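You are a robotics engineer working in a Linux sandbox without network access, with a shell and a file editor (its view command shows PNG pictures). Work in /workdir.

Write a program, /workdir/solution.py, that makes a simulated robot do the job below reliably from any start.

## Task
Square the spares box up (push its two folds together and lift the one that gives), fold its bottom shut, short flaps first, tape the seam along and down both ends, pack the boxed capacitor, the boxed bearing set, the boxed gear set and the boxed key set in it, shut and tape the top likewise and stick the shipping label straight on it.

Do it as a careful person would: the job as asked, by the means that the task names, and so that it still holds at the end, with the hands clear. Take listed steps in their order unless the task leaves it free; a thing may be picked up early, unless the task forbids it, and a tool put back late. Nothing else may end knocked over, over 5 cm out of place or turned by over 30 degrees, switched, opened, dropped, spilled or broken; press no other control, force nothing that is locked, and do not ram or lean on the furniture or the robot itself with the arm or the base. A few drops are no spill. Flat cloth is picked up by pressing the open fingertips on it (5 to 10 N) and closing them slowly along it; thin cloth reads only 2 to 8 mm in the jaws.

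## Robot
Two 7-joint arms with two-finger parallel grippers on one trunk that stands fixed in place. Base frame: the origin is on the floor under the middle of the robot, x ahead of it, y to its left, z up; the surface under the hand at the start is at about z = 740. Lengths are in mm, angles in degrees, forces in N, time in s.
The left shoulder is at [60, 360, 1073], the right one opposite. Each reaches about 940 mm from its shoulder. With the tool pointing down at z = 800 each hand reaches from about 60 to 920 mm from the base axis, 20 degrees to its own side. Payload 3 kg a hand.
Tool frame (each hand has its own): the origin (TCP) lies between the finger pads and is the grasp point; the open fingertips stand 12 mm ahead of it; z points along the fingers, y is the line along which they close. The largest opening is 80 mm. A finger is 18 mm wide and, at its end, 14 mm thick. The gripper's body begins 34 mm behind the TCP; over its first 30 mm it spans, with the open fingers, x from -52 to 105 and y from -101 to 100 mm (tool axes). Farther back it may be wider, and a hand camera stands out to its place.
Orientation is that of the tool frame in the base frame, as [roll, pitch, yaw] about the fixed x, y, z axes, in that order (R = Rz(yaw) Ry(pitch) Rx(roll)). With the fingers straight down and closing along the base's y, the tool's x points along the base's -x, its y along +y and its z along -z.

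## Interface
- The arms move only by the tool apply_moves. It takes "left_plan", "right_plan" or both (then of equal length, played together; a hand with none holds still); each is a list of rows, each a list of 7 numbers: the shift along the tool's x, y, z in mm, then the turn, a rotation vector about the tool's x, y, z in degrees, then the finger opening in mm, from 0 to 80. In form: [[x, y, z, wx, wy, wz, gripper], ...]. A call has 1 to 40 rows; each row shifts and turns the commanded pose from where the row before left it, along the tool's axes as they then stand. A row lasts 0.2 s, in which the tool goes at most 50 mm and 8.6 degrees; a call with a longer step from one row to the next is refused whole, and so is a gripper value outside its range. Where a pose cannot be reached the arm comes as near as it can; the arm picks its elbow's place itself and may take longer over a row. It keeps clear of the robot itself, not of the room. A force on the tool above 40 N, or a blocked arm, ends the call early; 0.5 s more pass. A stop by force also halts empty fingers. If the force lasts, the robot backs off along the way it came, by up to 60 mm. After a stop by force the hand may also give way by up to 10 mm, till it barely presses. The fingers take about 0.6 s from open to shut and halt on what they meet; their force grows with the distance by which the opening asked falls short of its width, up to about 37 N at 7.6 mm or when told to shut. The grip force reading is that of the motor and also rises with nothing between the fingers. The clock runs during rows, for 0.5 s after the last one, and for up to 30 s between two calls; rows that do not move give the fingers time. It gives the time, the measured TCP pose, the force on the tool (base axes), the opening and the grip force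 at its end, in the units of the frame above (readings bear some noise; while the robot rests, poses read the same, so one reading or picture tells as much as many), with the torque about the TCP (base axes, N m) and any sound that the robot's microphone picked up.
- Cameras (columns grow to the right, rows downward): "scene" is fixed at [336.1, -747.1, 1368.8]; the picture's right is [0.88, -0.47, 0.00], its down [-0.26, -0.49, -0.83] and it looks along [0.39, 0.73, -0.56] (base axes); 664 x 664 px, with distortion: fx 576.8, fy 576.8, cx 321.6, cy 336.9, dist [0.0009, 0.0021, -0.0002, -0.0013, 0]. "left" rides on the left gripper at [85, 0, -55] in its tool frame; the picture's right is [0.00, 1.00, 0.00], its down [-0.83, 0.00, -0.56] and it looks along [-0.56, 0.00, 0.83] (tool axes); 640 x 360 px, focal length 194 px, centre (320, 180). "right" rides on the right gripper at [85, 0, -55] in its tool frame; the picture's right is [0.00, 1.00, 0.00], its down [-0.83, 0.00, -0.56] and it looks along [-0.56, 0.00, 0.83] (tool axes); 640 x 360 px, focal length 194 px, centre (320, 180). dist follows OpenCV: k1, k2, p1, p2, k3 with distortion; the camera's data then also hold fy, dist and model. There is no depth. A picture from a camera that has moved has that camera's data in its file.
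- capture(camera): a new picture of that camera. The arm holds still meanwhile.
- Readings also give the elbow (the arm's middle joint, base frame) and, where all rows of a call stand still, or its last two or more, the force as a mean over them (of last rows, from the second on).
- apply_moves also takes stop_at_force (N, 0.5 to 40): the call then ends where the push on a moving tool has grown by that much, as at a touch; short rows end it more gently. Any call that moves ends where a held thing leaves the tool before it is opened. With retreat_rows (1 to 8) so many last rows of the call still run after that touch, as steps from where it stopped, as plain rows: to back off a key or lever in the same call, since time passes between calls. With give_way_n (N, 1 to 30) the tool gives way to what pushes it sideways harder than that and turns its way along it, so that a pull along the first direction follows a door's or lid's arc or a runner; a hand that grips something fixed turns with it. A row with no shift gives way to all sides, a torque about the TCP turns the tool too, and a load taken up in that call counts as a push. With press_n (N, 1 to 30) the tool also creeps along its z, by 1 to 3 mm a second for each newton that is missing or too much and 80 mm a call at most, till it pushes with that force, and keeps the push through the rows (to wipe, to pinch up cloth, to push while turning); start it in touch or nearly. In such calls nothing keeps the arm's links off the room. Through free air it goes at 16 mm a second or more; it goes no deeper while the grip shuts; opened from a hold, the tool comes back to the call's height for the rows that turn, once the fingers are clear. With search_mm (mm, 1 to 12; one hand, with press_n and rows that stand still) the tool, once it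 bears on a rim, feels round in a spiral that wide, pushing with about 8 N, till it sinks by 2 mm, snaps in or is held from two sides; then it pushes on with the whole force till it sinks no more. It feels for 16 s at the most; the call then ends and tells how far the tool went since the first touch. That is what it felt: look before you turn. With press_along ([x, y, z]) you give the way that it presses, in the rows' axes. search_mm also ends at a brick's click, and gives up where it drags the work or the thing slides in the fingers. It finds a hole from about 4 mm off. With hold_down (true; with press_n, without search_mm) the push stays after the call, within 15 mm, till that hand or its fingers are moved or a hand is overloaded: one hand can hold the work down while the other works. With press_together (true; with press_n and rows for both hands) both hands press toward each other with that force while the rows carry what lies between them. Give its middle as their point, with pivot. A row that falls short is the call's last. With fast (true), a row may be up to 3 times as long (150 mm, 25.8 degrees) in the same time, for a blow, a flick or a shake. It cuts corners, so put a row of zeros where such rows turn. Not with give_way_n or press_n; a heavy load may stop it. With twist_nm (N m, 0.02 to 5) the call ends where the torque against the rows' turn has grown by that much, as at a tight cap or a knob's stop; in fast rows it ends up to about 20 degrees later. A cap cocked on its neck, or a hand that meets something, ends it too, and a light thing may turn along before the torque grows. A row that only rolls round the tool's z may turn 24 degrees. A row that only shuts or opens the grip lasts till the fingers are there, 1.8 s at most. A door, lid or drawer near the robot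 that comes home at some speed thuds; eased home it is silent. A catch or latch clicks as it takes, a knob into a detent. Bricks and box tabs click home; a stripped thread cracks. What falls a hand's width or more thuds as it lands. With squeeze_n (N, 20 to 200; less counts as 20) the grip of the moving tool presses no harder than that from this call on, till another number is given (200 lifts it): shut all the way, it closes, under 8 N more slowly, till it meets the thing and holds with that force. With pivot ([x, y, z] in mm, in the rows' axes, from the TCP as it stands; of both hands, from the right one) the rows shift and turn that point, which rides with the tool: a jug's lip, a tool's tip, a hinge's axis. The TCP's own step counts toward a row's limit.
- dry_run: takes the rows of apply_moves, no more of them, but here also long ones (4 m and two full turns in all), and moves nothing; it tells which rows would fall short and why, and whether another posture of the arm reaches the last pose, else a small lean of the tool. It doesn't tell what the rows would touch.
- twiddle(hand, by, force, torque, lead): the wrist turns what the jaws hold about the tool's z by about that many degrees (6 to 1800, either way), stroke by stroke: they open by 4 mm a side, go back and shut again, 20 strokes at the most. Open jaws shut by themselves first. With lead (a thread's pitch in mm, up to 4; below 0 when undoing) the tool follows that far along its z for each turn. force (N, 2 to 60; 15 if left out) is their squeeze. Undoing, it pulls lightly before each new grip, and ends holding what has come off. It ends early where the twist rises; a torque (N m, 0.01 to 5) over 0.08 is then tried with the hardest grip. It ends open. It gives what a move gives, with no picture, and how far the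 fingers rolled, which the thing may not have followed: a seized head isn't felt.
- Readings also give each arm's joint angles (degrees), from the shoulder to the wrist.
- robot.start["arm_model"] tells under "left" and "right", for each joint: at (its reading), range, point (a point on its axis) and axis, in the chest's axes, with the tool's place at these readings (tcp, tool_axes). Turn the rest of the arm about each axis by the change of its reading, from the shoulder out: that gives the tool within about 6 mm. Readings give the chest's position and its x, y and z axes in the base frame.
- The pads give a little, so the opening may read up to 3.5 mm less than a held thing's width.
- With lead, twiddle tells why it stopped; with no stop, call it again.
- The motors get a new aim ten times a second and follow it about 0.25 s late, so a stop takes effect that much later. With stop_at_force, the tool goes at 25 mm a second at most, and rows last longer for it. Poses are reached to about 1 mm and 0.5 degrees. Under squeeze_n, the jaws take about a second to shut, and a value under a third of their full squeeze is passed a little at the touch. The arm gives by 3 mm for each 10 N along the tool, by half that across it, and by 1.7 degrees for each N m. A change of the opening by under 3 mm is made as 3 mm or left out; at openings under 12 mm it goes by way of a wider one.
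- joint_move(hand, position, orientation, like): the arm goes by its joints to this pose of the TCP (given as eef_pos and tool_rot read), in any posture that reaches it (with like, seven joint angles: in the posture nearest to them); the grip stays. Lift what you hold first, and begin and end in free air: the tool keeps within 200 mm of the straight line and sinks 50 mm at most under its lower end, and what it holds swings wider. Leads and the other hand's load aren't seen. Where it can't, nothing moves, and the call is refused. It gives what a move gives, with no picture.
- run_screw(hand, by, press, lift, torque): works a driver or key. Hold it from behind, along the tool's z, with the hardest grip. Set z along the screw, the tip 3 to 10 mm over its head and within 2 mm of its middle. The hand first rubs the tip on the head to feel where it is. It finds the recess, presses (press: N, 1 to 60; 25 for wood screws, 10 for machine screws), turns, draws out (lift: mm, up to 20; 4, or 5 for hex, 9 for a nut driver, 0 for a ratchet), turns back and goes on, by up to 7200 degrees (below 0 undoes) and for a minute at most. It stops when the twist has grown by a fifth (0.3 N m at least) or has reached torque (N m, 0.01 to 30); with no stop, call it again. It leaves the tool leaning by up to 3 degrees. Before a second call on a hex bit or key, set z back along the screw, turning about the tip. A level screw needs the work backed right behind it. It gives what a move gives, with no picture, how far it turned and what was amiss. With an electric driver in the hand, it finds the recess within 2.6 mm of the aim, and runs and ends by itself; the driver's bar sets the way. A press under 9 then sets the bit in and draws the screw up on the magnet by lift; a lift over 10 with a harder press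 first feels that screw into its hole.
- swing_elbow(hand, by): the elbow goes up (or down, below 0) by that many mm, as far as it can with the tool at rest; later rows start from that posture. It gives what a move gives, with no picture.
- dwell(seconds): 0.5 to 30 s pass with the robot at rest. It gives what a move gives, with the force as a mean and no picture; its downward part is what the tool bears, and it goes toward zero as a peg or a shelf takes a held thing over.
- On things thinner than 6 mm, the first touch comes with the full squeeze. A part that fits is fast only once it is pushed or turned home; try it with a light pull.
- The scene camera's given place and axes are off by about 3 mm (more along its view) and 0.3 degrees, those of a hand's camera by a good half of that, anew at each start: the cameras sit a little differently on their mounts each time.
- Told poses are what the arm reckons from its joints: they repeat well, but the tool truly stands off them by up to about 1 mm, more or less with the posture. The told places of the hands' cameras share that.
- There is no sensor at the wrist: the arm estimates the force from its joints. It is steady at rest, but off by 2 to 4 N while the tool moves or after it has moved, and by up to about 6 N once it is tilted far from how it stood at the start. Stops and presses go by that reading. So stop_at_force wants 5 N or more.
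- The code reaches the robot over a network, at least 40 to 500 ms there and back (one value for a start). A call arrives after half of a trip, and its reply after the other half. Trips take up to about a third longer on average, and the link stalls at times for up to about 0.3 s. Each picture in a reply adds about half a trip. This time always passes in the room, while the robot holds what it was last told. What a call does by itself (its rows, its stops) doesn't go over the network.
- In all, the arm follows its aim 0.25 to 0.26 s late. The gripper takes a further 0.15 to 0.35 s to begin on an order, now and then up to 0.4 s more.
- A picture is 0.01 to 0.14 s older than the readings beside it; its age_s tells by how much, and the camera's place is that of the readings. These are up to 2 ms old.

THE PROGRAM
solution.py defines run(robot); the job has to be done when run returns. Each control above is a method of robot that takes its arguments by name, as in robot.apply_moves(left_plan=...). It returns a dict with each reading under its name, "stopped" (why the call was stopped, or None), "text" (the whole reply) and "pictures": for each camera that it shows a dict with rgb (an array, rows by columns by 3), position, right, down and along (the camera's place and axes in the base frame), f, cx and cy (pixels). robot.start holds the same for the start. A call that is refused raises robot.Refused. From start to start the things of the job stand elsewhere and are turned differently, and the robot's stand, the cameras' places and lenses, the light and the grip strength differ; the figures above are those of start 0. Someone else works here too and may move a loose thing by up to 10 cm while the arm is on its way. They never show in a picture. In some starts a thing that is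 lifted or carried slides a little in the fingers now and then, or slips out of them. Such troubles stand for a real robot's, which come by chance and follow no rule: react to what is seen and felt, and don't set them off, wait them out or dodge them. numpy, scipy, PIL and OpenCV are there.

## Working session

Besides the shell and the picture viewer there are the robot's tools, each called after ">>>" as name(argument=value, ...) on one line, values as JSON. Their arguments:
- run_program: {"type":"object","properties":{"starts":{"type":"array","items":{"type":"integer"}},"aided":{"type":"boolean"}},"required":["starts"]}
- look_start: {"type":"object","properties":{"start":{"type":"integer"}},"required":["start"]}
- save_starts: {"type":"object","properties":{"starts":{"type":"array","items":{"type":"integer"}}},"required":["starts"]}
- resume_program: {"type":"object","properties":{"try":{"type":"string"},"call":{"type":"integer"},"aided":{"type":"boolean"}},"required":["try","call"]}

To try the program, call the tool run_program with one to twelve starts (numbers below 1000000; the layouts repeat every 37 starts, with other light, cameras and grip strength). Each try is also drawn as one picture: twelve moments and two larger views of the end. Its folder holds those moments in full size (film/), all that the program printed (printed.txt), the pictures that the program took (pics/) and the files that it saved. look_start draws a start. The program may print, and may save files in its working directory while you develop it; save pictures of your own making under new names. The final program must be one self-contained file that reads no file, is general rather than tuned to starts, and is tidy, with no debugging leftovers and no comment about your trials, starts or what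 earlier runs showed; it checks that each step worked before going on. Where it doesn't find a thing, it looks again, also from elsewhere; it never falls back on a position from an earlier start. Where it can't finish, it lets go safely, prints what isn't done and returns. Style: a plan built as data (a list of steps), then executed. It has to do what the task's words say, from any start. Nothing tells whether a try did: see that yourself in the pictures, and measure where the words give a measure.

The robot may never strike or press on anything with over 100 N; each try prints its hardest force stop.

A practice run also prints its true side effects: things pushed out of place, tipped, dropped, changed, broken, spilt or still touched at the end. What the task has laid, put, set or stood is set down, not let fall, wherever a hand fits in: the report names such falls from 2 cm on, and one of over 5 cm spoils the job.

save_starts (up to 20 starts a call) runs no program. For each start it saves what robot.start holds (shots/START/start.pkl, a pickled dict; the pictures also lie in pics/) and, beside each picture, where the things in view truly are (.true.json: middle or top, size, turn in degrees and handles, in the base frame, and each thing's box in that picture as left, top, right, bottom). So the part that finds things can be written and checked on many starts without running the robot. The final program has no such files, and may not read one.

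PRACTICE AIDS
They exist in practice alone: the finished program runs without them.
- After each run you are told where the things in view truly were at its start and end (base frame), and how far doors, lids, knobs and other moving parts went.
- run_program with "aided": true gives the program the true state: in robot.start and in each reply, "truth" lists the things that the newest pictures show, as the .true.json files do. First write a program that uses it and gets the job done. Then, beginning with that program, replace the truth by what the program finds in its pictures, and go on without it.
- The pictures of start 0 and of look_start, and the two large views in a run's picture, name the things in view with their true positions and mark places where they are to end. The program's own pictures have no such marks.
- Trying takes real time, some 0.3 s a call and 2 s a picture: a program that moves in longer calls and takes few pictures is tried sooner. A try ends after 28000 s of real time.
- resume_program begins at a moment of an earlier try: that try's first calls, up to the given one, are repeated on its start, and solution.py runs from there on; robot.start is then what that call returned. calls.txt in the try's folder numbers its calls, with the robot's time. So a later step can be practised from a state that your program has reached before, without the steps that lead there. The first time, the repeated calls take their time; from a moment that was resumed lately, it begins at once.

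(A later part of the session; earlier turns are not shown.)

```bash
cd /workdir; cat src/90_plan.py; cat src/60_box.py
```

```text
# ---------------------------------------------------------------------------- the job

@dataclass(frozen=True)
class Step:
    """Something to do, and the look that tells whether it has been done."""
    name: str
    action: object
    check: object
    arguments: tuple = ()
    tries: int = 3


def shutting(end):
    return [
        Step(f"fold the short {end} flaps", fold_short_flaps, are_short_flaps_in),
        Step("turn the box lengthwise", turn_box, is_turned, (True,)),
        Step(f"fold the first long {end} flap", fold_right_flap, is_right_flap_in),
        Step(f"fold the second long {end} flap", fold_left_flap, is_left_flap_in),
        Step(f"tape the {end}", tape_seam, is_taped, tries=5),
        Step("put the tape gun back", return_gun, is_gun_back, tries=5),
    ]


PLAN = [
    Step("find the things", survey, is_surveyed),
    Step("push the box open", open_box, is_open),
    Step("stand it bottom up", stand_box, is_standing),
    Step("square it", square_box, is_square),
    *shutting("bottom"),
    Step("turn it over", turn_over, is_upright),
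    Step("open it wide", open_wide, is_wide_open),
    *[Step(f"pack the {part.name}", pack, is_packed, (part,), 5) for part in PARTS],
    Step("turn the box crosswise", turn_box, is_turned, (False,)),
    *shutting("top"),
    Step("peel the label off", take_label, is_label_taken),
    Step("stick the label on", stick_label, is_labelled),
]


def get_clear(bench):
    """Draw the hands back after trouble. What they carry is put back; the label stays in the hand."""
    arms = bench.arms
    bench.loads = {hand: load for hand, load in bench.loads.items() if bench.holds(hand)}
    empty = [hand for hand in HANDS if hand not in bench.loads and arms.is_low(hand)]
    for hand in empty:
        arms.grip([hand], max(44, arms.width(hand)), squeeze_n=200)
    for hand in HANDS:
        with suppress(Refusal):
            if hand in empty:
                arms.go(hand, backed(arms.aim[hand], 30), step=15)
            arms.rise([hand])
    for hand, load in list(bench.loads.items()):
        if load.home:
            bench.carry_back(hand)


def outcome(bench, step, deed):
    """What a deed of a step returns. After trouble the hands are cleared, and it is None."""
    try:
        return bool(deed(bench, *step.arguments))
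    except (Trouble, ValueError) as trouble:
        print(f"{step.name}: {trouble}")
    for _ in range(3):
        with suppress(Trouble):
            return get_clear(bench)


def attempt(bench, step):
    """Do a step until its check is passed. A check that meets with trouble is made again."""
    for _ in range(step.tries):
        outcome(bench, step, step.action)
        verdicts = (outcome(bench, step, step.check) for _ in range(3))
        if next((verdict for verdict in verdicts if verdict is not None), False):
            return True
    return False


def run(robot):
    bench = Bench(robot)
    for index, step in enumerate(PLAN):
        if not attempt(bench, step):
            print("Not done:", "; ".join(left.name for left in PLAN[index:]))
            return
    print("The box is packed, taped and labelled.")
# ---------------------------------------------------------------------------- squaring the box up

def drag_flat_box(arms, box, goal):
    """Press the flat box with both hands, slide it to a place and turn it there."""
    line = Frame(box.x, box.y, -90 - (goal.yaw - box.yaw) / 2)
    there = Frame(goal.x, goal.y, line.yaw)

    def press(frame, hand, height):
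        outward, lean = -SIDE[hand] * frame.u, 12 * ramp(span(hand, line.at(up=50), -Z), 690, 740)
        return tips_at(frame.at(0, -45, height) + 100 * outward, leaning(outward, lean), outward, 40)

    arms.travel_both(lambda hand: press(line, hand, 90))
    arms.both(lambda hand: [press(line, hand, 20)], step=25)
    arms.both(lambda hand: [press(line, hand, 6)], step=4, rest=1)
    path = [there.moved(by=angle) for angle in steps(0, goal.yaw - box.yaw, 6)]
    arms.both(lambda hand: [press(frame, hand, 6) for frame in path], step=14)
    arms.both(lambda hand: [press(path[-1], hand, 30)], step=15)


def place_flat_box(bench):
    """Bring the flat box to lie across the table, bottom flaps toward the robot, with room at its folds."""
    for _ in range(7):
        box = bench.see_flat_box()
        goal = bench.flat_spot(box)
        if abs(box.yaw + 90) < 6 and box.distance(goal) < 22:
            return
        drag_flat_box(bench.arms, box, goal)
        bench.places[FLAT.name] = goal
    raise Trouble("the flat box does not follow the hands")


def fold_pushers(box, corner, roll, push):
    """Waypoints of two shut hands that hold the box by its outer folds at a corner angle.

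    At roll 0 the box rests on its short wall, at 1 the folds are level, at 2 it rests on its long wall.
    """
    long, short = 2 * HALF_LONG, 2 * HALF_WIDE
    level = np.degrees(np.arctan2(long * sin(corner), short + long * cos(corner)))
    tilt = np.interp(roll, [0, 1, 2], [0, level, corner])
    foot = box.at(HALF_LONG - HALF_WIDE, 0, CARD + 1 + 2 * min(roll, 2 - roll))
    folds = {"left": foot + long * (Z * sin(corner - tilt) - box.u * cos(corner - tilt)),
             "right": foot + short * (Z * sin(tilt) + box.u * cos(tilt))}
    inward = unit(folds["right"] - folds["left"]) * (push - 1.4 * CARD * min(1.41, 1 / cos(corner / 2)) * sin(corner / 2))
    leans = {"left": np.clip((corner - 60) * 0.5, 0, 36), "right": np.clip((corner - 90) * 0.3, 0, 10)}
    waypoints = {}
    for hand in HANDS:
        outward = -SIDE[hand] * box.u
        camera, _, fingers = tool(leaning(outward, leans[hand]), outward).T
        waypoints[hand] = tips_at(folds[hand] + SIDE[hand] * inward + 3 * fingers + 9 * camera, fingers, camera, 0)
    return waypoints


def open_box(bench):
    """Push the folds together, lift the one that gives and bend the creases past square."""
    arms = bench.arms
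    place_flat_box(bench)
    box = bench.box

    def follow(states, **options):
        """After a jolt the hands go on from where they are, since a box let go half way falls on any side."""
        path = [fold_pushers(box, *state) for state in states]
        try:
            arms.both(lambda hand: [pair[hand] for pair in path], **options)
        except Trouble:
            done = np.argmin([sum(np.linalg.norm(pair[hand][0] - arms.aim[hand][0]) for hand in HANDS) for pair in path])
            arms.both(lambda hand: [path[done][hand]], step=3, rest=2)
            arms.both(lambda hand: [pair[hand] for pair in path[done:]], **options)

    apart = fold_pushers(box, 0, 0, -11)
    arms.travel_both(lambda hand: shifted(apart[hand], 90 * Z, 0))
    arms.both(lambda hand: [shifted(apart[hand], 18 * Z)], step=25)
    if arms.both(lambda hand: [apart[hand]], step=4, stop_at_force=12):
        raise Trouble("a hand met something beside the flat box")
    follow([(0, 0, 7)], step=3, rest=2)
    follow([(corner, 0, 8) for corner in range(2, 17, 2)], step=6, rest=2)
    follow([(corner, ramp(corner, 16, 46), 8 - 5 * ramp(corner, 16, 50)) for corner in range(18, 131, 4)], step=12)
    arms.wait(6)
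    follow([(corner, 2 - ramp(corner, 40, 90), 3) for corner in range(126, 39, -4)], step=15)
    arms.both(lambda hand: [shifted(arms.aim[hand], -SIDE[hand] * 40 * box.u)], step=10)
    bench.box = box.moved(-25)


def is_open(bench):
    return bench.see_box(corner=(30, 55)).corner > 30


def pinch(box, hand, mid, opening=None, lift=0.0, corner=90.0, along=85.0, lean=0.0, spread=0.0):
    """The waypoint at which a hand holds a long flap of the standing box near its upper corner."""
    side, slant = SIDE[hand], HALF_WIDE + CARD / 2
    hinge = box.at(side * (slant * cos(corner) - along), side * slant * sin(corner), mid + LONG_HINGE)
    bend = turn(box.u, -side * spread)
    axes = bend @ tool(leaning(-side * box.u, lean), -side * box.u)
    return hinge + bend @ Z * (FLAP - 6 + lift), axes, opening


def check_pinch(arms, hands):
    for hand in hands:
        if not 1.2 < arms.width(hand) < 6:
            raise Trouble(f"the {hand} hand does not hold its flap")


def stand_box(bench):
    """Take the lying box by its upper long flap and stand it on its top flaps."""
    arms, box, corner = bench.arms, bench.box, bench.form.corner
    goal, lying, standing = bench.spot(lengthwise=False), LYING.mid(bench.form), BOTTOM_UP.mid(bench.form)

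    def hold(share, lift=0.0, opening=None):
        frame = box.toward(goal, share)
        position, axes, _ = pinch(frame, "left", 0, lift=lift, corner=corner, along=92)
        tip = turn(frame.u, 90 * (1 - share))
        height = np.interp(share, [0, 0.2, 0.8, 1], [lying, 165, 165, standing + 8])
        return frame.at(up=height) + tip @ (position - frame.at()), turn(frame.u, -14 * (1 - share)) @ tip @ axes, opening

    path = [hold(share) for share in steps(0.1, 1, 0.1)]
    arms.park("right")
    arms.travel({"left": shifted(hold(0, 45), 70 * Z, 45)}, ahead=lambda _: [hold(0, 45), hold(0), *path])
    arms.go("left", hold(0, 45), step=25)
    if arms.go("left", hold(0), step=5, stop_at_force=10):
        raise Trouble("the hand met the flap instead of taking it")
    arms.grip(["left"], 0)
    check_pinch(arms, ["left"])
    arms.go("left", *path, step=20, spin=5, rest=2)
    check_pinch(arms, ["left"])
    arms.go("left", shifted(hold(1), -8 * Z), step=3, rest=1)
    arms.grip(["left"], 40)
    bench.box = goal


def is_standing(bench):
    bench.see_box(stance=BOTTOM_UP, corner=(55, 75))
    return bench.stance == BOTTOM_UP


def take_flaps(bench, hold, ahead):
    """Pinch both long flaps of the standing box, at the waypoints that hold gives for a box and a hand.

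    ahead gives for each hand where it will take its flap.
    """
    arms, spread = bench.arms, {"left": -bench.form.left, "right": -bench.form.right}

    def first(hand, **options):
        return hold(bench.box, hand, corner=bench.form.corner, spread=max(0, spread[hand] - 6), **options)

    arms.travel_both(lambda hand: first(hand, opening=54, lift=45), ahead=lambda hand: [first(hand), *ahead(hand)])
    if arms.both(lambda hand: [first(hand)], step=5, stop_at_force=10):
        raise Trouble("a hand met a flap instead of taking it")
    arms.grip(HANDS, 0)
    check_pinch(arms, HANDS)
    bench.weakness = 1 - ramp(arms.reply["right_gripper_force"], 22, 28)


def release_flaps(arms):
    arms.grip(HANDS, 44)
    arms.both(lambda hand: [backed(arms.aim[hand], 45)], step=25)


def square_box(bench):
    """Bend the standing box past square by its long flaps, so that it stays square."""
    arms, hold = bench.arms, partial(pinch, mid=bench.mid, along=92, lean=15)
    start, goal, corner = bench.box, bench.spot(lengthwise=False), bench.form.corner
    farthest = 132 if corner < 90 else 75
    take_flaps(bench, hold, lambda hand: [hold(goal, hand, corner=farthest)])
    arms.both(lambda hand: [hold(start.toward(goal, share), hand, corner=corner + (farthest - corner) * share)
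                            for share in steps(0, 1, 0.08)], step=10, rest=10)
    arms.both(lambda hand: [hold(goal, hand, corner=angle) for angle in steps(farthest, 90, 6)], step=10, rest=2)
    release_flaps(arms)
    bench.box = goal


def is_square(bench):
    return abs(bench.see_box(corner=(70, 90)).corner - 90) < 3


def slide_box(bench, goal, spreads=()):
    """Take the standing box by its long flaps, set these upright, slide the box to a place and spread them there."""
    arms = bench.arms
    bench.box = start = bench.box.facing(-45)
    farthest = max(span("left", pinch(box, "left", bench.mid, lift=45)[0], -Z) for box in (start, goal))

    def hold(box, hand, **options):
        return pinch(box, hand, bench.mid, lean=18 * ramp(farthest, 660, 700) * (hand == "left"), **options)

    take_flaps(bench, hold, lambda hand: [hold(start, hand)] + [hold(goal, hand, spread=angle) for angle in (0, *spreads)])
    arms.both(lambda hand: [hold(start, hand, corner=bench.form.corner)], step=7, spin=5)
    arms.both(lambda hand: [hold(start.toward(goal, share), hand) for share in steps(0, 1, 0.06)], step=15, rest=1)
    bench.box = bench.station = goal
    for first, last in zip((0, *spreads), spreads):
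        arms.both(lambda hand: [hold(goal, hand, spread=angle) for angle in steps(first, last, 5)],
                  step=7, rest=12 if last > first else 1)
    release_flaps(arms)


def turn_box(bench, lengthwise):
    slide_box(bench, bench.spot(lengthwise))


def is_turned(bench, lengthwise):
    bench.see_box(right=(0, -20), left=(0, -20))
    goal = bench.spot(lengthwise)
    return abs(wrap(bench.box.yaw - goal.yaw, 180)) < 6 and bench.box.distance(goal) < 18


def shove_box(bench, goal):
    """Slide the folded box to a place, unless it is about there, with open hands astride two opposite corners."""
    arms, start = bench.arms, bench.box.facing(0)
    if start.distance(goal) < 35 and abs(start.yaw - goal.yaw) < 12:
        return False

    def fork(box, hand, gap, up=-27):
        side = SIDE[hand]
        outward = side * unit(box.v - box.u)
        corner = box.at(-side * (HALF_LONG + CARD), side * (HALF_WIDE + CARD), bench.mid + LONG_HINGE + up)
        return tips_at(corner + (gap - 31) * outward, leaning(side * box.v, 20), outward, 80)

    path = [start.toward(goal, share) for share in steps(0, 1, 0.1)]
    arms.travel_both(lambda hand: fork(start, hand, 16, 45), ahead=lambda hand: [fork(box, hand, 0) for box in path])
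    if arms.both(lambda hand: [fork(start, hand, 16)], step=5, stop_at_force=10):
        raise Trouble("a hand met the box instead of going astride it")
    arms.both(lambda hand: [fork(box, hand, 2) for box in path], step=8, spin=4, rest=1)
    arms.both(lambda hand: [fork(goal, hand, 12), fork(goal, hand, 12, 60)], step=15)
    bench.box = goal
    bench.see_box()
    return True


def turn_over(bench):
    """Clamp the box between both hands, by its long walls, and roll it end over end."""
    arms, box = bench.arms, bench.box.facing(0)
    grip_height, height = 97.0, bench.mid + LID + 1

    def clamp(hand, angle, gap, lift):
        inward, camera, lean = -SIDE[hand] * box.v, turn(box.v, angle) @ -Z, 11 * cos(angle)
        up = (HALF_LONG + CARD) * sin(angle) + max(grip_height * cos(angle), (grip_height - height) * cos(angle))
        tips = box.at(up=up + lift) - inward * (HALF_WIDE + CARD + 7 * abs(sin(lean)) + gap)
        return tips_at(tips, inward * cos(lean) + camera * sin(lean), camera, 80)

    def roll(hand):
        return [clamp(hand, angle, -4, 12) for angle in range(0, 181, 6)]

    arms.travel_both(lambda hand: clamp(hand, 0, 45, 120), ahead=roll)
    if arms.both(lambda hand: [clamp(hand, 0, 20, 30), clamp(hand, 0, 10, 0)], step=25):
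        raise Trouble("a hand met something beside the box")
    arms.both(lambda hand: [clamp(hand, 0, -4, 0)], step=4, rest=2)
    arms.both(roll, step=15)
    arms.both(lambda hand: [clamp(hand, 180, -4, -2)], step=3, rest=2)
    arms.both(lambda hand: [clamp(hand, 180, 20, 0), clamp(hand, 180, 60, 200)], step=25)


def is_upright(bench):
    """The box has about the same outline either way up, but its taped seam shows only while it is bottom up."""
    bench.see_box(stance=UPRIGHT)
    seam = bench.box.place([[(along, 0, REACH_OF_FLAPS + LID) for along in steps(-80, 80, 10)]])
    upright = np.nanmean([view.read(view.only("tape"), seam) for view in bench.views]) < 0.6
    bench.stance, bench.form = (UPRIGHT, Form()) if upright else (BOTTOM_UP, Form(90, 90, 90, 90))
    return upright
```

```bash
cd /workdir; cat src/50_scene.py; cat src/40_arms.py
```

```text
# ---------------------------------------------------------------------------- the workbench

@dataclass(frozen=True)
class Thing:
    """Something on the table: how it looks, and where and with which hands to search for it."""
    name: str
    shape: list
    looks: object
    hands: tuple
    region: Frame
    reach: tuple
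    swing: float
    footprint: tuple
    least: float


FLAT = Thing("flat box", FLAT_BOX, View.card, HANDS, Frame(630, -80, 0), (200, 300), 90, (370, 255), 0.5)
TRAY = Thing("picking board", BOARD, View.card, ("left",), Frame(670, 290, 0), (220, 220), 90, BOARD_SIZE[:2], 0.4)
GUN = Thing("tape gun", GUN_RED, View.red, ("right",), Frame(630, -450, 0), (200, 200), 60, (307, 130), 0.45)
FEEDER = Thing("label", LABEL, View.label, HANDS, Frame(840, -290, 0), (170, 210), 50, (150, 125, 15), 0.6)


@dataclass(frozen=True)
class Carton:
    """How a boxed part lies: its length, width and height so, and the height of what it lies on."""
    size: tuple
    foot: float

    @property
    def shape(self):
        return cuboid(*self.size[:2], self.foot, self.foot + self.size[2])


@dataclass(frozen=True)
class Load:
    """What a hand carries: how wide it is, give or take some play, and the waypoint at which it can be put back."""
    width: float
    home: tuple = None
    play: float = 5.0


class Bench:
    """What is known about the table and the things on it."""

    def __init__(self, robot):
        self.arms = Arms(robot)
        self.edge = None
        self.places = {}
        self.box, self.stance, self.form = None, LYING, Form(0)
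        self.station, self.views = None, []
        self.gun_home, self.gun_leeway, self.weakness = None, 32.0, 0.0
        self.loads, self.neighbours, self.handled, self.stowed = {}, [], set(), set()

    @property
    def mid(self):
        return self.stance.mid(self.form)

    def holds(self, hand):
        return hand in self.loads and abs(self.arms.width(hand) + 1 - self.loads[hand].width) < self.loads[hand].play

    def clearance(self, hand, waypoint, joints):
        """How far a hand at a waypoint and its forearm stay from the standing box, the feeder and the shelf."""
        forearm = np.linspace(*self.arms.models[hand].forward(joints)[3][3:5], 5)
        middles = np.vstack([waypoint[0] + HAND[:, :3] @ waypoint[1].T, forearm])
        gaps = []
        for frame, shape in ((self.box, self.stance.shape(self.form)), (self.places[FEEDER.name], FEEDER_BODY),
                             (Frame(self.edge, 0, 0), SHELF)):
            balls, corners = frame.local(middles), np.vstack(shape)
            beyond = np.maximum(np.maximum(balls - corners.max(axis=0), corners.min(axis=0) - balls), 0)
            gaps.append(np.linalg.norm(beyond, axis=1) - np.r_[HAND[:, 3], np.full(5, FOREARM)])
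        return np.min(gaps)

    def easiest(self, hand, options):
        """Of some (waypoint, cost), the waypoint that suits the arm and keeps clear best, and its clearance."""
        rated = []
        for waypoint, cost in options:
            joints, effort = self.arms.models[hand].posture([waypoint], [waypoint], np.inf)
            clearance = self.clearance(hand, waypoint, joints)
            rated.append((waypoint, clearance, -effort - 10 * max(0, effort - 4) - cost - max(0, 15 - clearance)))
        return best(rated)[:2]

    def take(self, hand, name, way, load, squeeze):
        """Lead the open hand through some waypoints and shut it on a thing."""
        if self.arms.go(hand, *way, step=5, stop_at_force=9):
            raise Trouble(f"the hand met the {name} instead of taking it")
        self.arms.grip([hand], 0, squeeze_n=squeeze)
        self.loads[hand] = load
        if not self.holds(hand):
            raise Trouble(f"the hand missed the {name}")

    def release(self, hand, gap):
        self.arms.grip([hand], min(80, self.loads[hand].width + gap), squeeze_n=200)
        del self.loads[hand]

    def put_back(self, hand):
        """Set what a hand carries down where it belongs, and draw the hand clear."""
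        arms, home = self.arms, self.loads[hand].home
        arms.go(hand, shifted(home, 150 * Z), spin=6, step=35)
        arms.go(hand, shifted(home, 25 * Z), step=20)
        arms.go(hand, shifted(home, -4 * Z), step=3, stop_at_force=8)
        self.release(hand, 30)
        arms.go(hand, backed(home, 70), step=20)

    def carry_back(self, hand):
        home = self.loads[hand].home
        self.arms.travel({hand: reachable(hand, raised(home, 400))}, ahead=lambda _: [home])
        self.put_back(hand)

    def views_from(self, x, y, height):
        """Pictures from both hands, with their cameras toward the robot."""
        goals = {hand: (np.array([x, y + SIDE[hand] * 240, TABLE + height]), tool(-Z, -X), 80) for hand in HANDS}
        return dict(zip(HANDS, self.arms.peer(goals)))

    def views_of(self, frame, height, hands=HANDS):
        """Pictures of a place from its left and from its right."""
        self.views = self.arms.peer({hand: (frame.at(up=height) + SIDE[hand] * 125 * Y - 25 * X, tool(-Z, SIDE[hand] * Y), 80)
                                     for hand in hands})
        return self.views

    def search(self, things):
        """Find things from high up, from one place after the other until all are seen."""
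        for x, y in LOOKOUTS:
            views = self.views_from(x, y, 410)
            self.edge = self.edge or np.mean([table_edge(view) for view in views.values()])
            self.arms.rear = self.edge + SHELF[0, 0]
            for thing in list(things):
                evidence = [(views[hand], thing.looks(views[hand])) for hand in thing.hands]
                frame, quality = fit(evidence, thing.shape, thing.region, thing.reach, thing.swing, 12)
                if quality > thing.least:
                    self.places[thing.name] = frame
                    things = [other for other in things if other is not thing]
            if not things:
                return
        raise Trouble("not found: " + ", ".join(thing.name for thing in things))

    def see(self, thing, hand, path):
        """Look closely at a thing. For a place of it, path gives the waypoint to look from and those that follow."""
        for _ in range(4):
            guess = self.places[thing.name]
            first, *rest = path(guess)
            evidence = [(view, thing.looks(view)) for view in self.arms.peer({hand: first}, ahead=lambda _: rest)]
            frame, quality = fit(evidence, thing.shape, guess, (120, 120), 45, 8)
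            if quality < thing.least:
                self.search([thing])
                continue
            self.places[thing.name] = frame = refine(evidence, lambda: thing.shape, frame, spacing=5)[0]
            if frame.distance(guess) < 20 and abs(frame.yaw - guess.yaw) < 12:
                return frame
        raise Trouble(f"the {thing.name} is not to be seen")

    def find_part(self, view, part, least):
        """The carton and its place that fit a view best, or None. It may lie on any face, on or off the board."""
        (length, width, height), board, found = part.size, self.places[TRAY.name], [(None, least)]
        for blob in blobs(view, view.tinted(part.colour), 35, 50)[:5]:
            if (span("left", blob, -Z) > 860 or self.box.holds(blob, 2 * HALF_LONG + 40, 2 * HALF_WIDE + 20)
                    or self.places[GUN.name].holds(blob, *GUN.footprint)):
                continue
            foot = BOARD_SIZE[2] * board.holds(blob, BOARD_SIZE[0] + 20, BOARD_SIZE[1] + 20)
            images = [view.carton(part.colour, by_card) for by_card in {True, foot > 0}]
            for image, size, yaw in product(images, (part.size, (length, height, width), (width, height, length)), (0, 90)):
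                carton, evidence = Carton(size, foot), [(view, image)]
                place, sharpness = fit(evidence, carton.shape, Frame(*blob[:2], yaw), (40, 40), 45, 7)
                place, _, quality = refine(evidence, lambda: carton.shape, place, spacing=4)
                found.append(((carton, place), sharpness * quality * (1 if size == part.size else 0.85)))
        return best(found)[0]

    def see_part(self, part, stance):
        """Search for a boxed part, then look at it and its neighbours from the waypoint that stance gives for it.

        One that is nowhere on the table may have slipped into the box.
        """
        board, others = self.places[TRAY.name], [other for other in PARTS if other not in self.stowed | {part}]
        self.stowed.discard(part)
        for x, y, height in ((board.x - 60, board.y, 190), (board.x - 90, board.y, 340), (470, 230, 380), (520, -20, 380)):
            goal, guess = (np.array([x, y, TABLE + height]), tool(-Z, -X), 80), None
            for _ in range(4):
                view, = self.arms.peer({"left": goal})
                found = self.find_part(view, part, 0.36 if guess else 0.15)
                if not found:
                    break
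                self.neighbours = [neighbour for neighbour in (self.find_part(view, other, 0.25) for other in others)
                                   if neighbour and neighbour[1].distance(found[1]) > 25]
                if guess and found[1].distance(guess) < 25:
                    return found
                goal, guess = stance(*found), found[1]
        self.stowed.add(part)
        raise Trouble(f"the {part.name} is not to be seen")

    def room(self, points):
        """How far some points stay from the neighbours of the part that was seen last, as seen from above."""
        return min((np.linalg.norm(np.maximum(2 * np.abs(place.local(point)[:2]) - carton.size[:2], 0)) / 2
                    for point in points for carton, place in self.neighbours), default=np.inf)

    def see_flat_box(self):
        """Look at the flat box; u comes to point from the fold that lies on the table to the other."""
        for _ in range(3):
            guess = self.places[FLAT.name]
            views = self.views_of(guess, CLEAR)
            evidence = [(view, view.card()) for view in views]
            box, quality = fit(evidence, FLAT_BOX, guess, (130, 130), 90, 14)
            if quality < FLAT.least:
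                self.search([FLAT])
                continue
            box = refine(evidence, lambda: FLAT_BOX, box)[0]
            self.places[FLAT.name] = self.box = box.moved(by=180 * (slot_side(views, box) < 0)).facing(-90, 360)
            if box.distance(guess) < 50:
                return self.box
        raise Trouble("the flat box is not to be seen")

    def see_box(self, hands=HANDS, stance=None, **angles):
        """Look at the opened box.

        The keywords give the angles to try for what has changed in its form, and a new stance that it may be in.
        """
        forms = [replace(Form() if stance else self.form, **dict(zip(angles, values))) for values in product(*angles.values())]
        states = [(stance or self.stance, form) for form in forms] + [(self.stance, self.form)] * bool(stance)
        for _ in range(3):
            guess = self.box
            evidence = [(view, view.card()) for view in self.views_of(guess, 370, hands)]
            found = []
            for search in ((24, 9, 6), (130, 90, 14)):
                found += [match(evidence, *state, guess, *search) for state in states]
                *state, quality = best(found)
                if quality > 0.55:
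                    break
            if quality < 0.48:
                break
            self.box, self.stance, self.form = state
            if self.box.distance(guess) < 50:
                return self.form
        raise Trouble("the box is not where, or not as, it should be")

    def watch_box(self, hand):
        """See with one hand whether the box is still where it was, and park that hand."""
        box, form = self.box, self.form
        self.see_box([hand])
        self.form = form
        if self.box.distance(box) < 9 and abs(self.box.yaw - box.yaw) < 4:
            self.box = box
        self.arms.park(hand)

    def roomiest(self, x, yaws, oblongs, work, keep_free=(), turns=(0,)):
        """A place for the box, if possible at x and the first of some yaws, with room and within easy reach.

        oblongs (length, width) about the box have to be free, also while it passes through some turns.
        work lists (hand, place of the TCP, direction of the fingers) about it.
        """
        things = np.vstack([self.places[thing.name].place(border(*thing.footprint)) for thing in (TRAY, GUN, FEEDER)])
        obstacles = np.vstack([things, *keep_free])
        halves = np.array(oblongs)[:, None] / 2

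        def merit(frame):
            rooms = np.min([(np.abs(frame.moved(by=angle).local(obstacles)[:, :2]) - halves).max(axis=2).min(axis=0)
                            for angle in turns], axis=0)
            room, collision = rooms.min(), -min(rooms[:len(things)].min(), 0)
            overhang = self.edge - frame.place(rectangle(2 * HALF_LONG, 2 * HALF_WIDE, 0))[:, 0].min()
            strain = 0.0
            for hand, place, fingers in work:
                position, fingers = frame.place(place), unit(frame.place(fingers) - frame.at())
                length, wrist = span(hand, position, fingers), (position - 207 * fingers)[:2]
                strain += (max(length - FAR, NEAR - length, 0) + max(190 - np.linalg.norm(wrist), 0) + 0.01 * length
                           + 0.5 * max(wrist[0] + 80 - self.arms.rear, 0) * (wrist[1] < SHELF[1, 1]))
            return (0.4 * min(room, 45) + 3 * min(room - 8, 0) - 3 * collision - strain
                    - 0.5 * max(overhang + 12, 0) - 0.1 * abs(frame.x - x) - 0.3 * abs(frame.yaw - yaws[0]))

        xs = max(self.edge + 65, 500) + np.arange(0, 170, 15)
        return max((Frame(*values) for values in product(xs, range(-270, 170, 15), yaws)), key=merit)

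    def flat_spot(self, box):
        """Where the flat box can be pushed open and stood up, turned toward that as far as it can be at one go."""
        yaw = box.yaw + np.clip(-90 - box.yaw, -80, 80)
        work = [("left", (-47, -170, 150), (0, 4, -1)), ("left", (-92, 77, 250), -Z)] if yaw == -90 else [("left", Z, -Z)]
        return self.roomiest(590, [yaw], [(380, 255), (440, 100)], work, turns=steps(box.yaw - yaw, 0, 15))

    def spot(self, lengthwise):
        """Where the standing box has room for the work on it, lengthwise or crosswise to the robot."""
        if not lengthwise:
            return self.roomiest(560, [-90], [(300, 200), (420, 60)], [("left", (-92, 77, 250), -Z), ("right", (92, -77, 250), -Z)])
        mid, weak, yaws = self.mid, self.weakness, [0, -5, -10, -15]
        work = [("right", (207, 0, mid + 195), Y), ("right", (-262 - 24 * weak, 0, mid + 190 - 50 * weak), Y),
                ("left", (20, 57, mid + 60), (0, -2, -3)), ("left", (0, 48, mid + 150), -Z)]
        if self.stance == BOTTOM_UP:
            return self.roomiest(600, yaws, [(290, 170), (150, 400)], work)
        peeling = self.places[FEEDER.name].place(border(180, 145, -140, 42))
        return self.roomiest(600, yaws, [(250, 190), (420, 60)], work + [("left", (48, -22, 120), (0, -2, -3))], [peeling])

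    def spot_aside(self, point):
        """Where the folded box lets the right arm reach out to a point."""
        x, y, _ = SHOULDER["right"] - point
        lane = Frame(*point[:2], np.degrees(np.arctan2(y, x)))
        work = [("left", (-110, 75, 150), (0, -1, -3)), ("right", (110, -75, 150), (0, 1, -3))]
        return self.roomiest(520, [0, -10, 10], [(227, 170)], work, [lane.place(border(440, width, 90)) for width in (80, 240)])

    def packing_spot(self, stray):
        gripping = [self.places[TRAY.name].place(border(BOARD_SIZE[0] + 100, BOARD_SIZE[1] + 100))]
        if stray:
            gripping += [stray.place(disc((0, 0), radius, 0)) for radius in (60, 170)]
        return self.roomiest(560, [PACKING_YAW], [(227, 170)], [("left", (17, -16, 55), (-1, 0, -4))], gripping)


def survey(bench):
    bench.search([FLAT, TRAY, GUN, FEEDER])


def is_surveyed(bench):
    return all(thing.name in bench.places for thing in (FLAT, TRAY, GUN, FEEDER))


# ---------------------------------------------------------------------------- moving
# A waypoint is (TCP position, tool axes, finger opening or None to keep it).

def angle_between(axes, other):
    return np.degrees(Rotation.from_matrix(axes.T @ other).magnitude())


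def pieces(start, goal, step, spin):
    """Into how many pieces the way between two waypoints falls, at most step mm and spin degrees each."""
    return int(max(np.linalg.norm(goal[0] - start[0]) / step, angle_between(start[1], goal[1]) / spin) - 1e-6) + 1


def span(hand, position, fingers):
    """How far the wrist is from the shoulder, for a place of the TCP and a direction of the fingers."""
    offset = position - SHOULDER[hand]
    ahead = offset @ fingers
    return np.hypot(np.linalg.norm(offset - ahead * fingers) - 88, ahead - 207)


def reachable(hand, waypoint):
    """A waypoint, shifted toward the shoulder or away from it into easy reach."""
    position, axes, opening = waypoint
    outward = unit((position - 207 * axes[:, 2] - SHOULDER[hand]) * (1, 1, 0))
    for _ in range(3):
        length = span(hand, position, axes[:, 2])
        position = position + outward * (np.clip(length, NEAR, FAR) - length)
    return position, axes, opening


class ArmModel:
    """Kinematics of one arm, to choose postures that leave room in every joint."""

    EASY, LEEWAY = np.array([10, 10, 5, 120, 0, 65, -45]), np.array([80, 60, 60, 80, 120, 100, 200])
    USUAL = [(10, 10, 5, 120, 0, 65, roll) for roll in (20, -70, -160, 100)]
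    UNUSUAL = [(10 - out, 30, out, 120, wrist, 30, roll)
               for out, wrist, roll in product((-40, 0, 40), (-120, 0, 120), (-150, -40, 70))]

    def __init__(self, start, hand):
        model, chest = start["arm_model"][hand], np.array(start["chest position"])
        self.zero, (self.low, self.high) = np.array(model["at"]), np.array(model["range"]).T
        self.points, self.axes = model["point"] + chest, unit(np.array(model["axis"]))
        self.tcp, self.tool = model["tcp"] + chest, np.array(model["tool_axes"]).T

    def forward(self, joints):
        """Tool position and axes, their Jacobian, and the places of the joints."""
        turns = Rotation.from_rotvec(self.axes * (joints - self.zero)[:, None], degrees=True).as_matrix()
        rotation, shift, points, axes = np.eye(3), np.zeros(3), [], []
        for point, axis, own in zip(self.points, self.axes, turns):
            points.append(rotation @ point + shift)
            axes.append(rotation @ axis)
            shift, rotation = shift + rotation @ (point - own @ point), rotation @ own
        tcp = rotation @ self.tcp + shift
        return tcp, rotation @ self.tool, np.hstack([np.cross(axes, tcp - points) / 300, axes]).T, points

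    def solve(self, waypoint, joints, easing=20):
        """Joint angles for a waypoint near the given ones, and by how much they miss it.

        For some rounds, the joints also ease away from their ends.
        """
        for count in range(easing + 10):
            tcp, axes, jacobian, _ = self.forward(joints)
            miss = np.r_[(waypoint[0] - tcp) / 300, Rotation.from_matrix(waypoint[1] @ axes.T).as_rotvec()]
            inverse = jacobian.T @ np.linalg.inv(jacobian @ jacobian.T + 1e-4 * np.eye(6))
            relief = -0.1 * ((2 * joints - self.low - self.high) / (self.high - self.low)) ** 7 * (count < easing)
            change = inverse @ miss + relief - inverse @ jacobian @ relief
            size = np.abs(change).max()
            joints = np.clip(joints + np.degrees(change) * min(1, 0.3 / (size + 1e-9)), self.low, self.high)
            if size < 2e-3:
                break
        return joints, 300 * np.linalg.norm(miss)

    def follow(self, joints, path):
        """Go through a path with the least motion of the joints, as the robot does.

        Returns the last joint angles, and how much the arm had to strain and how awkward it was on average.
        """
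        places = list(path[:1])
        for start, goal in zip(path, path[1:]):
            twist = Rotation.from_matrix(start[1].T @ goal[1]).as_rotvec()
            places += [(start[0] + (goal[0] - start[0]) * share, start[1] @ Rotation.from_rotvec(twist * share).as_matrix())
                       for share in np.linspace(0, 1, pieces(start, goal, 45, 8) + 1)[1:]]
        strain, awkwardness = 0.0, 0.0
        for place in places:
            before, (joints, miss) = joints, self.solve(place, joints, 1)
            room = min((joints - self.low).min(), (self.high - joints).min(), joints[3] - 30)
            _, _, jacobian, points = self.forward(joints)
            from_trunk = np.linalg.norm(np.linspace(*points[3:5], 5)[:, :2], axis=1).min()
            excesses = (10 * (miss - 1), (12 - room) / 2, (np.abs(joints - before).max() - 20) / 4, (190 - from_trunk) / 5,
                        50 * (0.15 - np.linalg.svd(jacobian, compute_uv=False)[-1]))
            strain = max(strain, np.maximum(excesses, 0).sum())
            awkwardness += np.sum(((joints - self.EASY) / self.LEEWAY) ** 2) / len(places)
            if strain > 500:
                break
        return joints, strain, awkwardness

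    def effort(self, joints, way, work):
        """How hard it is to go along a way from some joint angles, and then through the waypoints of the work."""
        joints, strain, _ = self.follow(joints, way)
        return strain if strain > 500 else strain + sum(self.follow(joints, work)[1:])

    def posture(self, way, work, enough=3.0):
        """The joint angles with which to begin a way, so that it and the work take least effort; and that effort."""
        found = []
        for seeds in (self.USUAL, self.UNUSUAL):
            for seed in seeds:
                joints, miss = self.solve(way[0], np.array(seed, float))
                if all(np.abs(joints - other).max() > 15 for other, _ in found):
                    found.append((joints, self.effort(joints, way, work) if miss < 2 else 1000 + miss))
            if any(effort < enough for _, effort in found):
                break
        return min(found, key=lambda option: option[1])


class Arms:
    """Both arms: their readings, their cameras and moves through waypoints."""

    def __init__(self, robot):
        self.robot, self.reply = robot, robot.start
        self.models = {hand: ArmModel(robot.start, hand) for hand in HANDS}
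        self.grey = {hand: hand_grey(robot.start["pictures"][hand]) for hand in HANDS}
        self.aim = {hand: (*self.pose(hand), 80.0) for hand in HANDS}
        self.headroom, self.rear = CLEAR, np.inf

    def pose(self, hand):
        axes = Rotation.from_euler("xyz", self.reply[f"{hand}_tool_rot"], degrees=True).as_matrix()
        return np.array(self.reply[f"{hand}_eef_pos"], float), axes

    def force(self, hand):
        return np.array(self.reply[f"{hand}_ft_force"], float)

    def width(self, hand):
        return self.reply[f"{hand}_width"]

    def joints(self, hand):
        return np.array(self.reply[f"{hand}_joint angles"], float)

    def heard(self, sound):
        return sound in str(self.reply.get("heard"))

    def look(self, hand):
        return View(self.robot.capture(camera=hand)["pictures"][hand], self.grey[hand], self.width(hand))

    def wait(self, seconds):
        self.reply = self.robot.dwell(seconds=seconds)

    def rows(self, paths, step, spin):
        """Rows that take the hands through paths of equal length, and the last waypoints."""
        now, rows = {hand: self.aim[hand] for hand in paths}, {hand: [] for hand in paths}
        for goals in zip(*paths.values()):
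            count = max(pieces(now[hand], goal, step, spin) for hand, goal in zip(paths, goals))
            for hand, goal in zip(paths, goals):
                position, axes, opening = now[hand]
                opening = opening if goal[2] is None else float(goal[2])
                twist = Rotation.from_matrix(axes.T @ goal[1]).as_rotvec(degrees=True) / count
                for _ in range(count):
                    rows[hand].append([*(axes.T @ (goal[0] - position) / count).tolist(), *twist.tolist(), opening])
                    axes = axes @ Rotation.from_rotvec(twist, degrees=True).as_matrix()
                now[hand] = (goal[0], goal[1], opening)
        return rows, now

    def move(self, paths, step=45, spin=8, rest=0, **options):
        """Follow paths with at most step mm and spin degrees a row, then rest for some rows.

        With stop_at_force it tells whether something was touched; any other stop is trouble.
        """
        rows, ends = self.rows(paths, step, spin)
        for hand in rows:
            rows[hand] += [[0.0] * 6 + [ends[hand][2]]] * rest
        for first in range(0, len(rows[hand]), 40):
            plans = {f"{hand}_plan": rows[hand][first:first + 40] for hand in rows}
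            try:
                self.reply = self.robot.apply_moves(**plans, **options)
                stop, refusal = self.reply["stopped"], "out of reach" if "out of reach" in self.reply["text"] else None
            except self.robot.Refused as error:
                stop, refusal = None, error
            if stop or refusal:
                self.aim.update({hand: (*self.pose(hand), rows[hand][first][6]) for hand in paths})
                if stop and "force" in stop and "stop_at_force" in options:
                    return True
                kind = Refusal if not stop else Loss if "left the tool" in stop else Trouble
                raise kind(f"the {' and the '.join(paths)} hand stopped ({stop or refusal})")
        self.aim.update(ends)
        return False

    def go(self, hand, *waypoints, **options):
        return self.move({hand: waypoints}, **options)

    def both(self, path, **options):
        """Move each hand through the waypoints that a function gives for it."""
        return self.move({hand: path(hand) for hand in HANDS}, **options)

    def grip(self, hands, opening, **options):
        self.move({hand: [shifted(self.aim[hand], opening=opening)] for hand in hands}, rest=2, **options)

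    def within(self, hand, waypoint):
        """A waypoint, shifted into easy reach. High up on the right it also leaves the hand room to turn before the shelf."""
        waypoint = reachable(hand, waypoint)
        x, y, z = waypoint[0]
        return shifted(waypoint, X * min(self.rear - 135 - x, 0) if y < -100 and z > TABLE + 305 else 0, waypoint[2])

    def over(self, hand, waypoint):
        return self.within(hand, raised(waypoint, self.headroom))

    def is_low(self, hand):
        return self.aim[hand][0][2] < TABLE + self.headroom - 3

    def rise(self, hands):
        paths = {hand: [self.over(hand, self.aim[hand])] for hand in hands if self.is_low(hand)}
        if paths:
            self.move(paths)

    def swing(self, hand, waypoint, like):
        position, axes, _ = waypoint
        try:
            self.reply = self.robot.joint_move(
                hand=hand, position=position.tolist(), like=like.tolist(),
                orientation=Rotation.from_matrix(axes).as_euler("xyz", degrees=True).tolist())
        except self.robot.Refused as refusal:
            raise Refusal(f"the {hand} arm cannot swing round ({refusal})") from None
        arrived = not self.reply["stopped"]
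        self.aim[hand] = (*((position, axes) if arrived else self.pose(hand)), self.aim[hand][2])
        if not arrived:
            raise Trouble(f"the {hand} arm stopped ({self.reply['stopped']})")

    def cross(self, goals):
        self.move({hand: [self.over(hand, self.aim[hand]), self.over(hand, goal), goal] for hand, goal in goals.items()})
        self.aim.update({hand: (self.pose(hand)[0], *self.aim[hand][1:]) for hand in goals})

    def travel(self, goals, ahead=lambda hand: []):
        """Take hands up, over everything on the table and down to their goals.

        An arm swings into another posture on the way if that suits the goal and the waypoints ahead of it better.
        Where the robot refuses the way, the hands go one by one by way of their parking places.
        """
        def plan(hand, via):
            return via, *self.models[hand].posture([via, self.over(hand, goals[hand]), goals[hand]], [goals[hand], *ahead(hand)])

        try:
            for hand, goal in goals.items():
                aim, about = self.aim[hand], angle_between(self.aim[hand][1], goal[1]) > 120
                direct = np.inf if about else self.models[hand].effort(
                    self.joints(hand), [aim, self.over(hand, aim), self.over(hand, goal), goal], [goal, *ahead(hand)])
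                if direct > 2:
                    via, joints, effort = plan(hand, self.over(hand, shifted(goal, SIDE[hand] * 70 * Y)))
                    if effort + 1 < direct:
                        self.rise(goals)
                        self.swing(hand, via, joints)
            self.cross(goals)
        except Refusal:
            for hand in goals:
                with suppress(Refusal):
                    self.go(hand, self.over(hand, self.aim[hand]), self.over(hand, (PARK[hand], *self.aim[hand][1:])))
            for hand, goal in goals.items():
                with suppress(Refusal):
                    self.swing(hand, *plan(hand, self.over(hand, (PARK[hand], *goal[1:])))[:2])
                self.cross({hand: goal})

    def travel_both(self, goal, **ahead):
        self.travel({hand: goal(hand) for hand in HANDS}, **ahead)

    def park(self, *hands):
        self.travel({hand: parked(hand) for hand in hands})

    def peer(self, goals, **ahead):
        """Pictures from some hands at their goals, or from as near to these as they come."""
        with suppress(Refusal):
            self.travel({hand: self.within(hand, goal) for hand, goal in goals.items()}, **ahead)
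        return [self.look(hand) for hand in goals]
```

```bash
cd /workdir; cat src/10_head.py; cat /tmp/st.py; echo ----; cat /tmp/st2.py; cat dev/build.sh
```

```text
"""Set up a folding box, pack four boxed parts in it, tape it shut and label it.

The job is the list PLAN at the end of this file. Every step looks before it acts, checks its
result and is tried again if the check fails. Lengths are in mm, angles in degrees.
"""
from contextlib import suppress
from dataclasses import astuple, dataclass, replace
from functools import partial
from itertools import product

import cv2
import numpy as np
from scipy.ndimage import map_coordinates
from scipy.optimize import least_squares
from scipy.spatial.transform import Rotation

X, Y, Z = np.eye(3)
HANDS = ("left", "right")
SIDE = {"left": 1, "right": -1}
TABLE = 740.0
TIP = 12.0                      # the fingertips stand this far ahead of the TCP
CLEAR = 320.0                   # at this height above the table a hand passes over everything
NEAR, FAR = 230.0, 690.0        # a wrist works with ease between these distances from its shoulder
SHOULDER = {hand: np.array([60.0, 360.0 * SIDE[hand], 1073.0]) for hand in HANDS}
PARK = {"left": np.array([470.0, 340.0, 1100.0]), "right": np.array([470.0, -440.0, 1100.0])}
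LOOKOUTS = ((470, -50), (600, -130), (600, 100), (400, 0))
SHELF = np.array([(505, -900, 335), (800, -250, 520)])      # room kept for the low shelf, from the table's front edge

# The hand as balls: their middles in the tool frame, and their radii.
HAND = np.array([(0, -42, 0, 12), (0, 42, 0, 12), (0, -82, -54, 22), (0, 82, -54, 22), (0, -82, -88, 22), (0, 82, -88, 22),
                 (88, 0, -62, 19), (-37, 0, -60, 18), (0, 0, -140, 46), (0, 0, -200, 50)])
FOREARM = 55.0
CAMERA_ELEVATION = 33.0         # seen from the TCP, the hand's camera stands this far above the tool's x

# The box: half sizes to the inner faces, and heights above the middle of its walls.
HALF_LONG, HALF_WIDE, CARD = 110.0, 75.0, 3.5
LONG_HINGE, SHORT_HINGE, FLAP = 50.5, 47.0, 77.0
LID = 52.5                      # outer face of shut flaps
REACH_OF_FLAPS = LONG_HINGE + FLAP
HALF_FLAT = HALF_LONG + HALF_WIDE

# The tape gun, lying on its side: along it from its middle, and to its left.
GUN_GRIP, GUN_ROLLER, GUN_HUB = (-30.0, -18.0), (142.0, -52.0), (36.0, 9.0)
GUN_MID, ROLLER = 30.0, 12.5
HANDLE_WIDTH, HANDLE_HEIGHT = 22.0, 34.0

LABEL_LONG, LABEL_WIDE, LABEL_HEIGHT = 114.0, 76.0, 75.0
LABEL_ACROSS = -32.0            # the label goes on the front flap, as the leaflet shows
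BOARD_SIZE = (200.0, 220.0, 12.0)
PACKING_YAW = -30.0

# Colours as log(red / green) and log(blue / green), with the grey of the hand at zero.
COLOUR = {
    "grey": (0.0, 0.0), "table": (-0.13, -0.02), "card": (0.17, -0.27), "tape": (0.42, -0.78),
    "red": (0.9, -0.1), "blue": (-0.42, 0.45), "green": (-0.54, -0.42), "orange": (0.62, -0.74),
    "slate": (-0.08, 0.14),
}


@dataclass(frozen=True)
class Part:
    """A boxed part, and the quarter of the box's floor that it goes to."""
    name: str
    colour: str
    size: tuple
    along: int
    across: int


PARTS = (
    Part("capacitor", "blue", (62, 42, 30), 1, 1),
    Part("bearing set", "green", (52, 40, 28), 1, -1),
    Part("gear set", "orange", (66, 48, 34), -1, 1),
    Part("key set", "red", (58, 36, 26), -1, -1),
)


class Trouble(Exception):
    """A step did not go as it should."""


class Refusal(Trouble):
    """The robot would not make a move."""


class Loss(Trouble):
    """The jaws have lost touch with what was between them."""


# ---------------------------------------------------------------------------- geometry

def sin(degrees):
    return np.sin(np.radians(degrees))


def cos(degrees):
    return np.cos(np.radians(degrees))


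def unit(vector):
    return vector / np.linalg.norm(vector, axis=-1, keepdims=True)


def wrap(degrees, period=360.0):
    return (degrees + period / 2) % period - period / 2


def ramp(value, low, high):
    return np.clip((value - low) / (high - low), 0.0, 1.0)


def best(findings):
    """Of some tuples that end in a quality, the one with the highest."""
    return max(findings, key=lambda finding: finding[-1])


def turn(axis, degrees):
    return Rotation.from_rotvec(unit(axis) * degrees, degrees=True).as_matrix()


def steps(start, end, size):
    """Even values from start to end, at most size apart."""
    return np.linspace(start, end, int(abs(end - start) / size) + 2)


def tool(fingers, camera):
    """Tool axes with the fingers along one direction and the camera toward the other."""
    z = unit(fingers)
    x = unit(camera - z * (camera @ z))
    return np.column_stack([x, np.cross(z, x), z])


def leaning(toward, degrees):
    """Direction of the fingers of an upright hand whose wrist leans toward one side."""
    return -Z * cos(degrees) - toward * sin(degrees)


def tips_at(point, fingers, camera, opening=None):
    """The waypoint that puts the fingertips at a point."""
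    axes = tool(fingers, camera)
    return point - TIP * axes[:, 2], axes, opening


def shifted(waypoint, by=0.0, opening=None):
    return waypoint[0] + by, waypoint[1], opening


def backed(waypoint, by, opening=None):
    """A waypoint, drawn back along the fingers."""
    return shifted(waypoint, -by * waypoint[1][:, 2], opening)


def raised(waypoint, height):
    """A waypoint, lifted to a height above the table if it is lower."""
    return shifted(waypoint, Z * max(0.0, TABLE + height - waypoint[0][2]), waypoint[2])


def parked(hand):
    return PARK[hand], tool(-Z, SIDE[hand] * Y), None


@dataclass(frozen=True)
class Frame:
    """A place on the table with a heading; u points along it and v to its left."""
    x: float
    y: float
    yaw: float

    @property
    def u(self):
        return np.array([cos(self.yaw), sin(self.yaw), 0.0])

    @property
    def v(self):
        return np.cross(Z, self.u)

    def at(self, along=0.0, across=0.0, up=0.0):
        return np.array([self.x, self.y, TABLE + up]) + self.u * along + self.v * across

    def place(self, points):
        return self.at() + np.asarray(points, float) @ np.array([self.u, self.v, Z])

    def local(self, points):
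        return (points - self.at()) @ np.array([self.u, self.v, Z]).T

    def moved(self, along=0.0, across=0.0, by=0.0):
        x, y, _ = self.at(along, across)
        return Frame(x, y, self.yaw + by)

    def facing(self, yaw, period=180.0):
        """The same place, with the equivalent heading that is nearest to yaw."""
        return replace(self, yaw=yaw + wrap(self.yaw - yaw, period))

    def toward(self, other, share):
        a, b = np.array(astuple(self)), np.array(astuple(other.facing(self.yaw, 360)))
        return Frame(*(a + (b - a) * share))

    def holds(self, points, length, width):
        """Whether points lie over an oblong about this place."""
        return bool(np.all(np.abs(self.local(points)[..., :2]) < (length / 2, width / 2)))

    def distance(self, other):
        return np.hypot(self.x - other.x, self.y - other.y)


import sys; sys.argv=['x']; 
src=open('/workdir/dev/shelf.py').read().split("if __name__")[0]; exec(src)
from layout import start as _st
class _R: pass
def bench_of(s):
    r=_R(); r.start=_st(s); b=Bench(r); b.edge=L[s]['edge']; b.arms.rear=b.edge+505; b.places={k:Frame(*v) for k,v in L[s].items() if k!='edge'}; return b
for s in sorted(range(37),key=lambda s:L[s]['edge']):
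    b=bench_of(s); b.form=Form(90,90,55,55); line=f"{s:2d} e{b.edge:.0f} yl{yl(s)}"
    for stance in (BOTTOM_UP,UPRIGHT):
        b.stance=stance; b.box=b.spot(True); st=Strip(b)
        P=[st.roller(150,105,92),st.roller(143,25,100),st.roller(st.END+4,st.TOP+7,100)]
        W=[(st.aside[0]+(P[0][0]-st.aside[0])*t,P[0][1]) for t in (.6,.8,.9)]+P
        near=st.roller(-st.END-12,13,st.flat)
        line+=f" | {np.round(astuple(b.box)).astype(int)} gap {min(gap(s,w[0],w[1]) for w in W):.0f} near {span('right',near[0],near[1][:,2]):.0f} far {span('right',P[1][0],P[1][1][:,2]):.0f}"
    print(line)
print([np.round(b.box.local(p[0])) for p in P])
----
exec(open('/tmp/st.py').read().split('for s in sorted')[0])
for s in sorted(range(37),key=lambda s:L[s]['edge']):
    b=bench_of(s); b.form=Form(90,90,55,55); line=f"{s:2d} e{b.edge:.0f}"
    for stance in (BOTTOM_UP,UPRIGHT):
      for w,d in ((0,10),(.5,15),(1,19)):
        b.weakness=w; b.stance=stance; b.box=b.spot(True); st=Strip(b); st.droop=d
        N=[st.roller(-st.END-12,u,st.flat) for u in (st.TOP,13)]+[st.roller(-st.END-12,st.TOP+8,st.SHALLOW)]
        F=[st.roller(150,105,92),st.roller(143,25,100)]
        line+=f" |{np.round(astuple(b.box)).astype(int)} {min(span('right',n[0],n[1][:,2]) for n in N):.0f} {max(span('right',n[0],n[1][:,2]) for n in F):.0f}".replace('  ',' ')
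    print(line)
#!/bin/bash
# build.sh final | build.sh dev [stop=99] [tries=3] [resume_run resume_step] [extra.py]
cd /workdir; cat src/*.py > solution.py
if [ "$1" != final ]; then
  cat dev/harness.py >> solution.py
  R=None; [ -n "$4" ] && [ "$4" != - ] && R="('$4',$5)" && python3 -c "
import pickle,glob; d=(glob.glob('/workdir/runs/$4')+glob.glob('/workdir/runs/$4_*'))[0]; print('resume',d.split('/')[-1],'call',pickle.load(open(d+'/state_$5.pkl','rb'))['n'])"
  echo "DEV_STOP=${2:-99}; DEV_TRIES=${3:-3}; DEV_RESUME=$R" >> solution.py
  [ -n "$6" ] && cat $6 >> solution.py
fi
python3 -c "import ast;ast.parse(open('solution.py').read())"; python3 -m pyflakes solution.py 2>/dev/null | head
```

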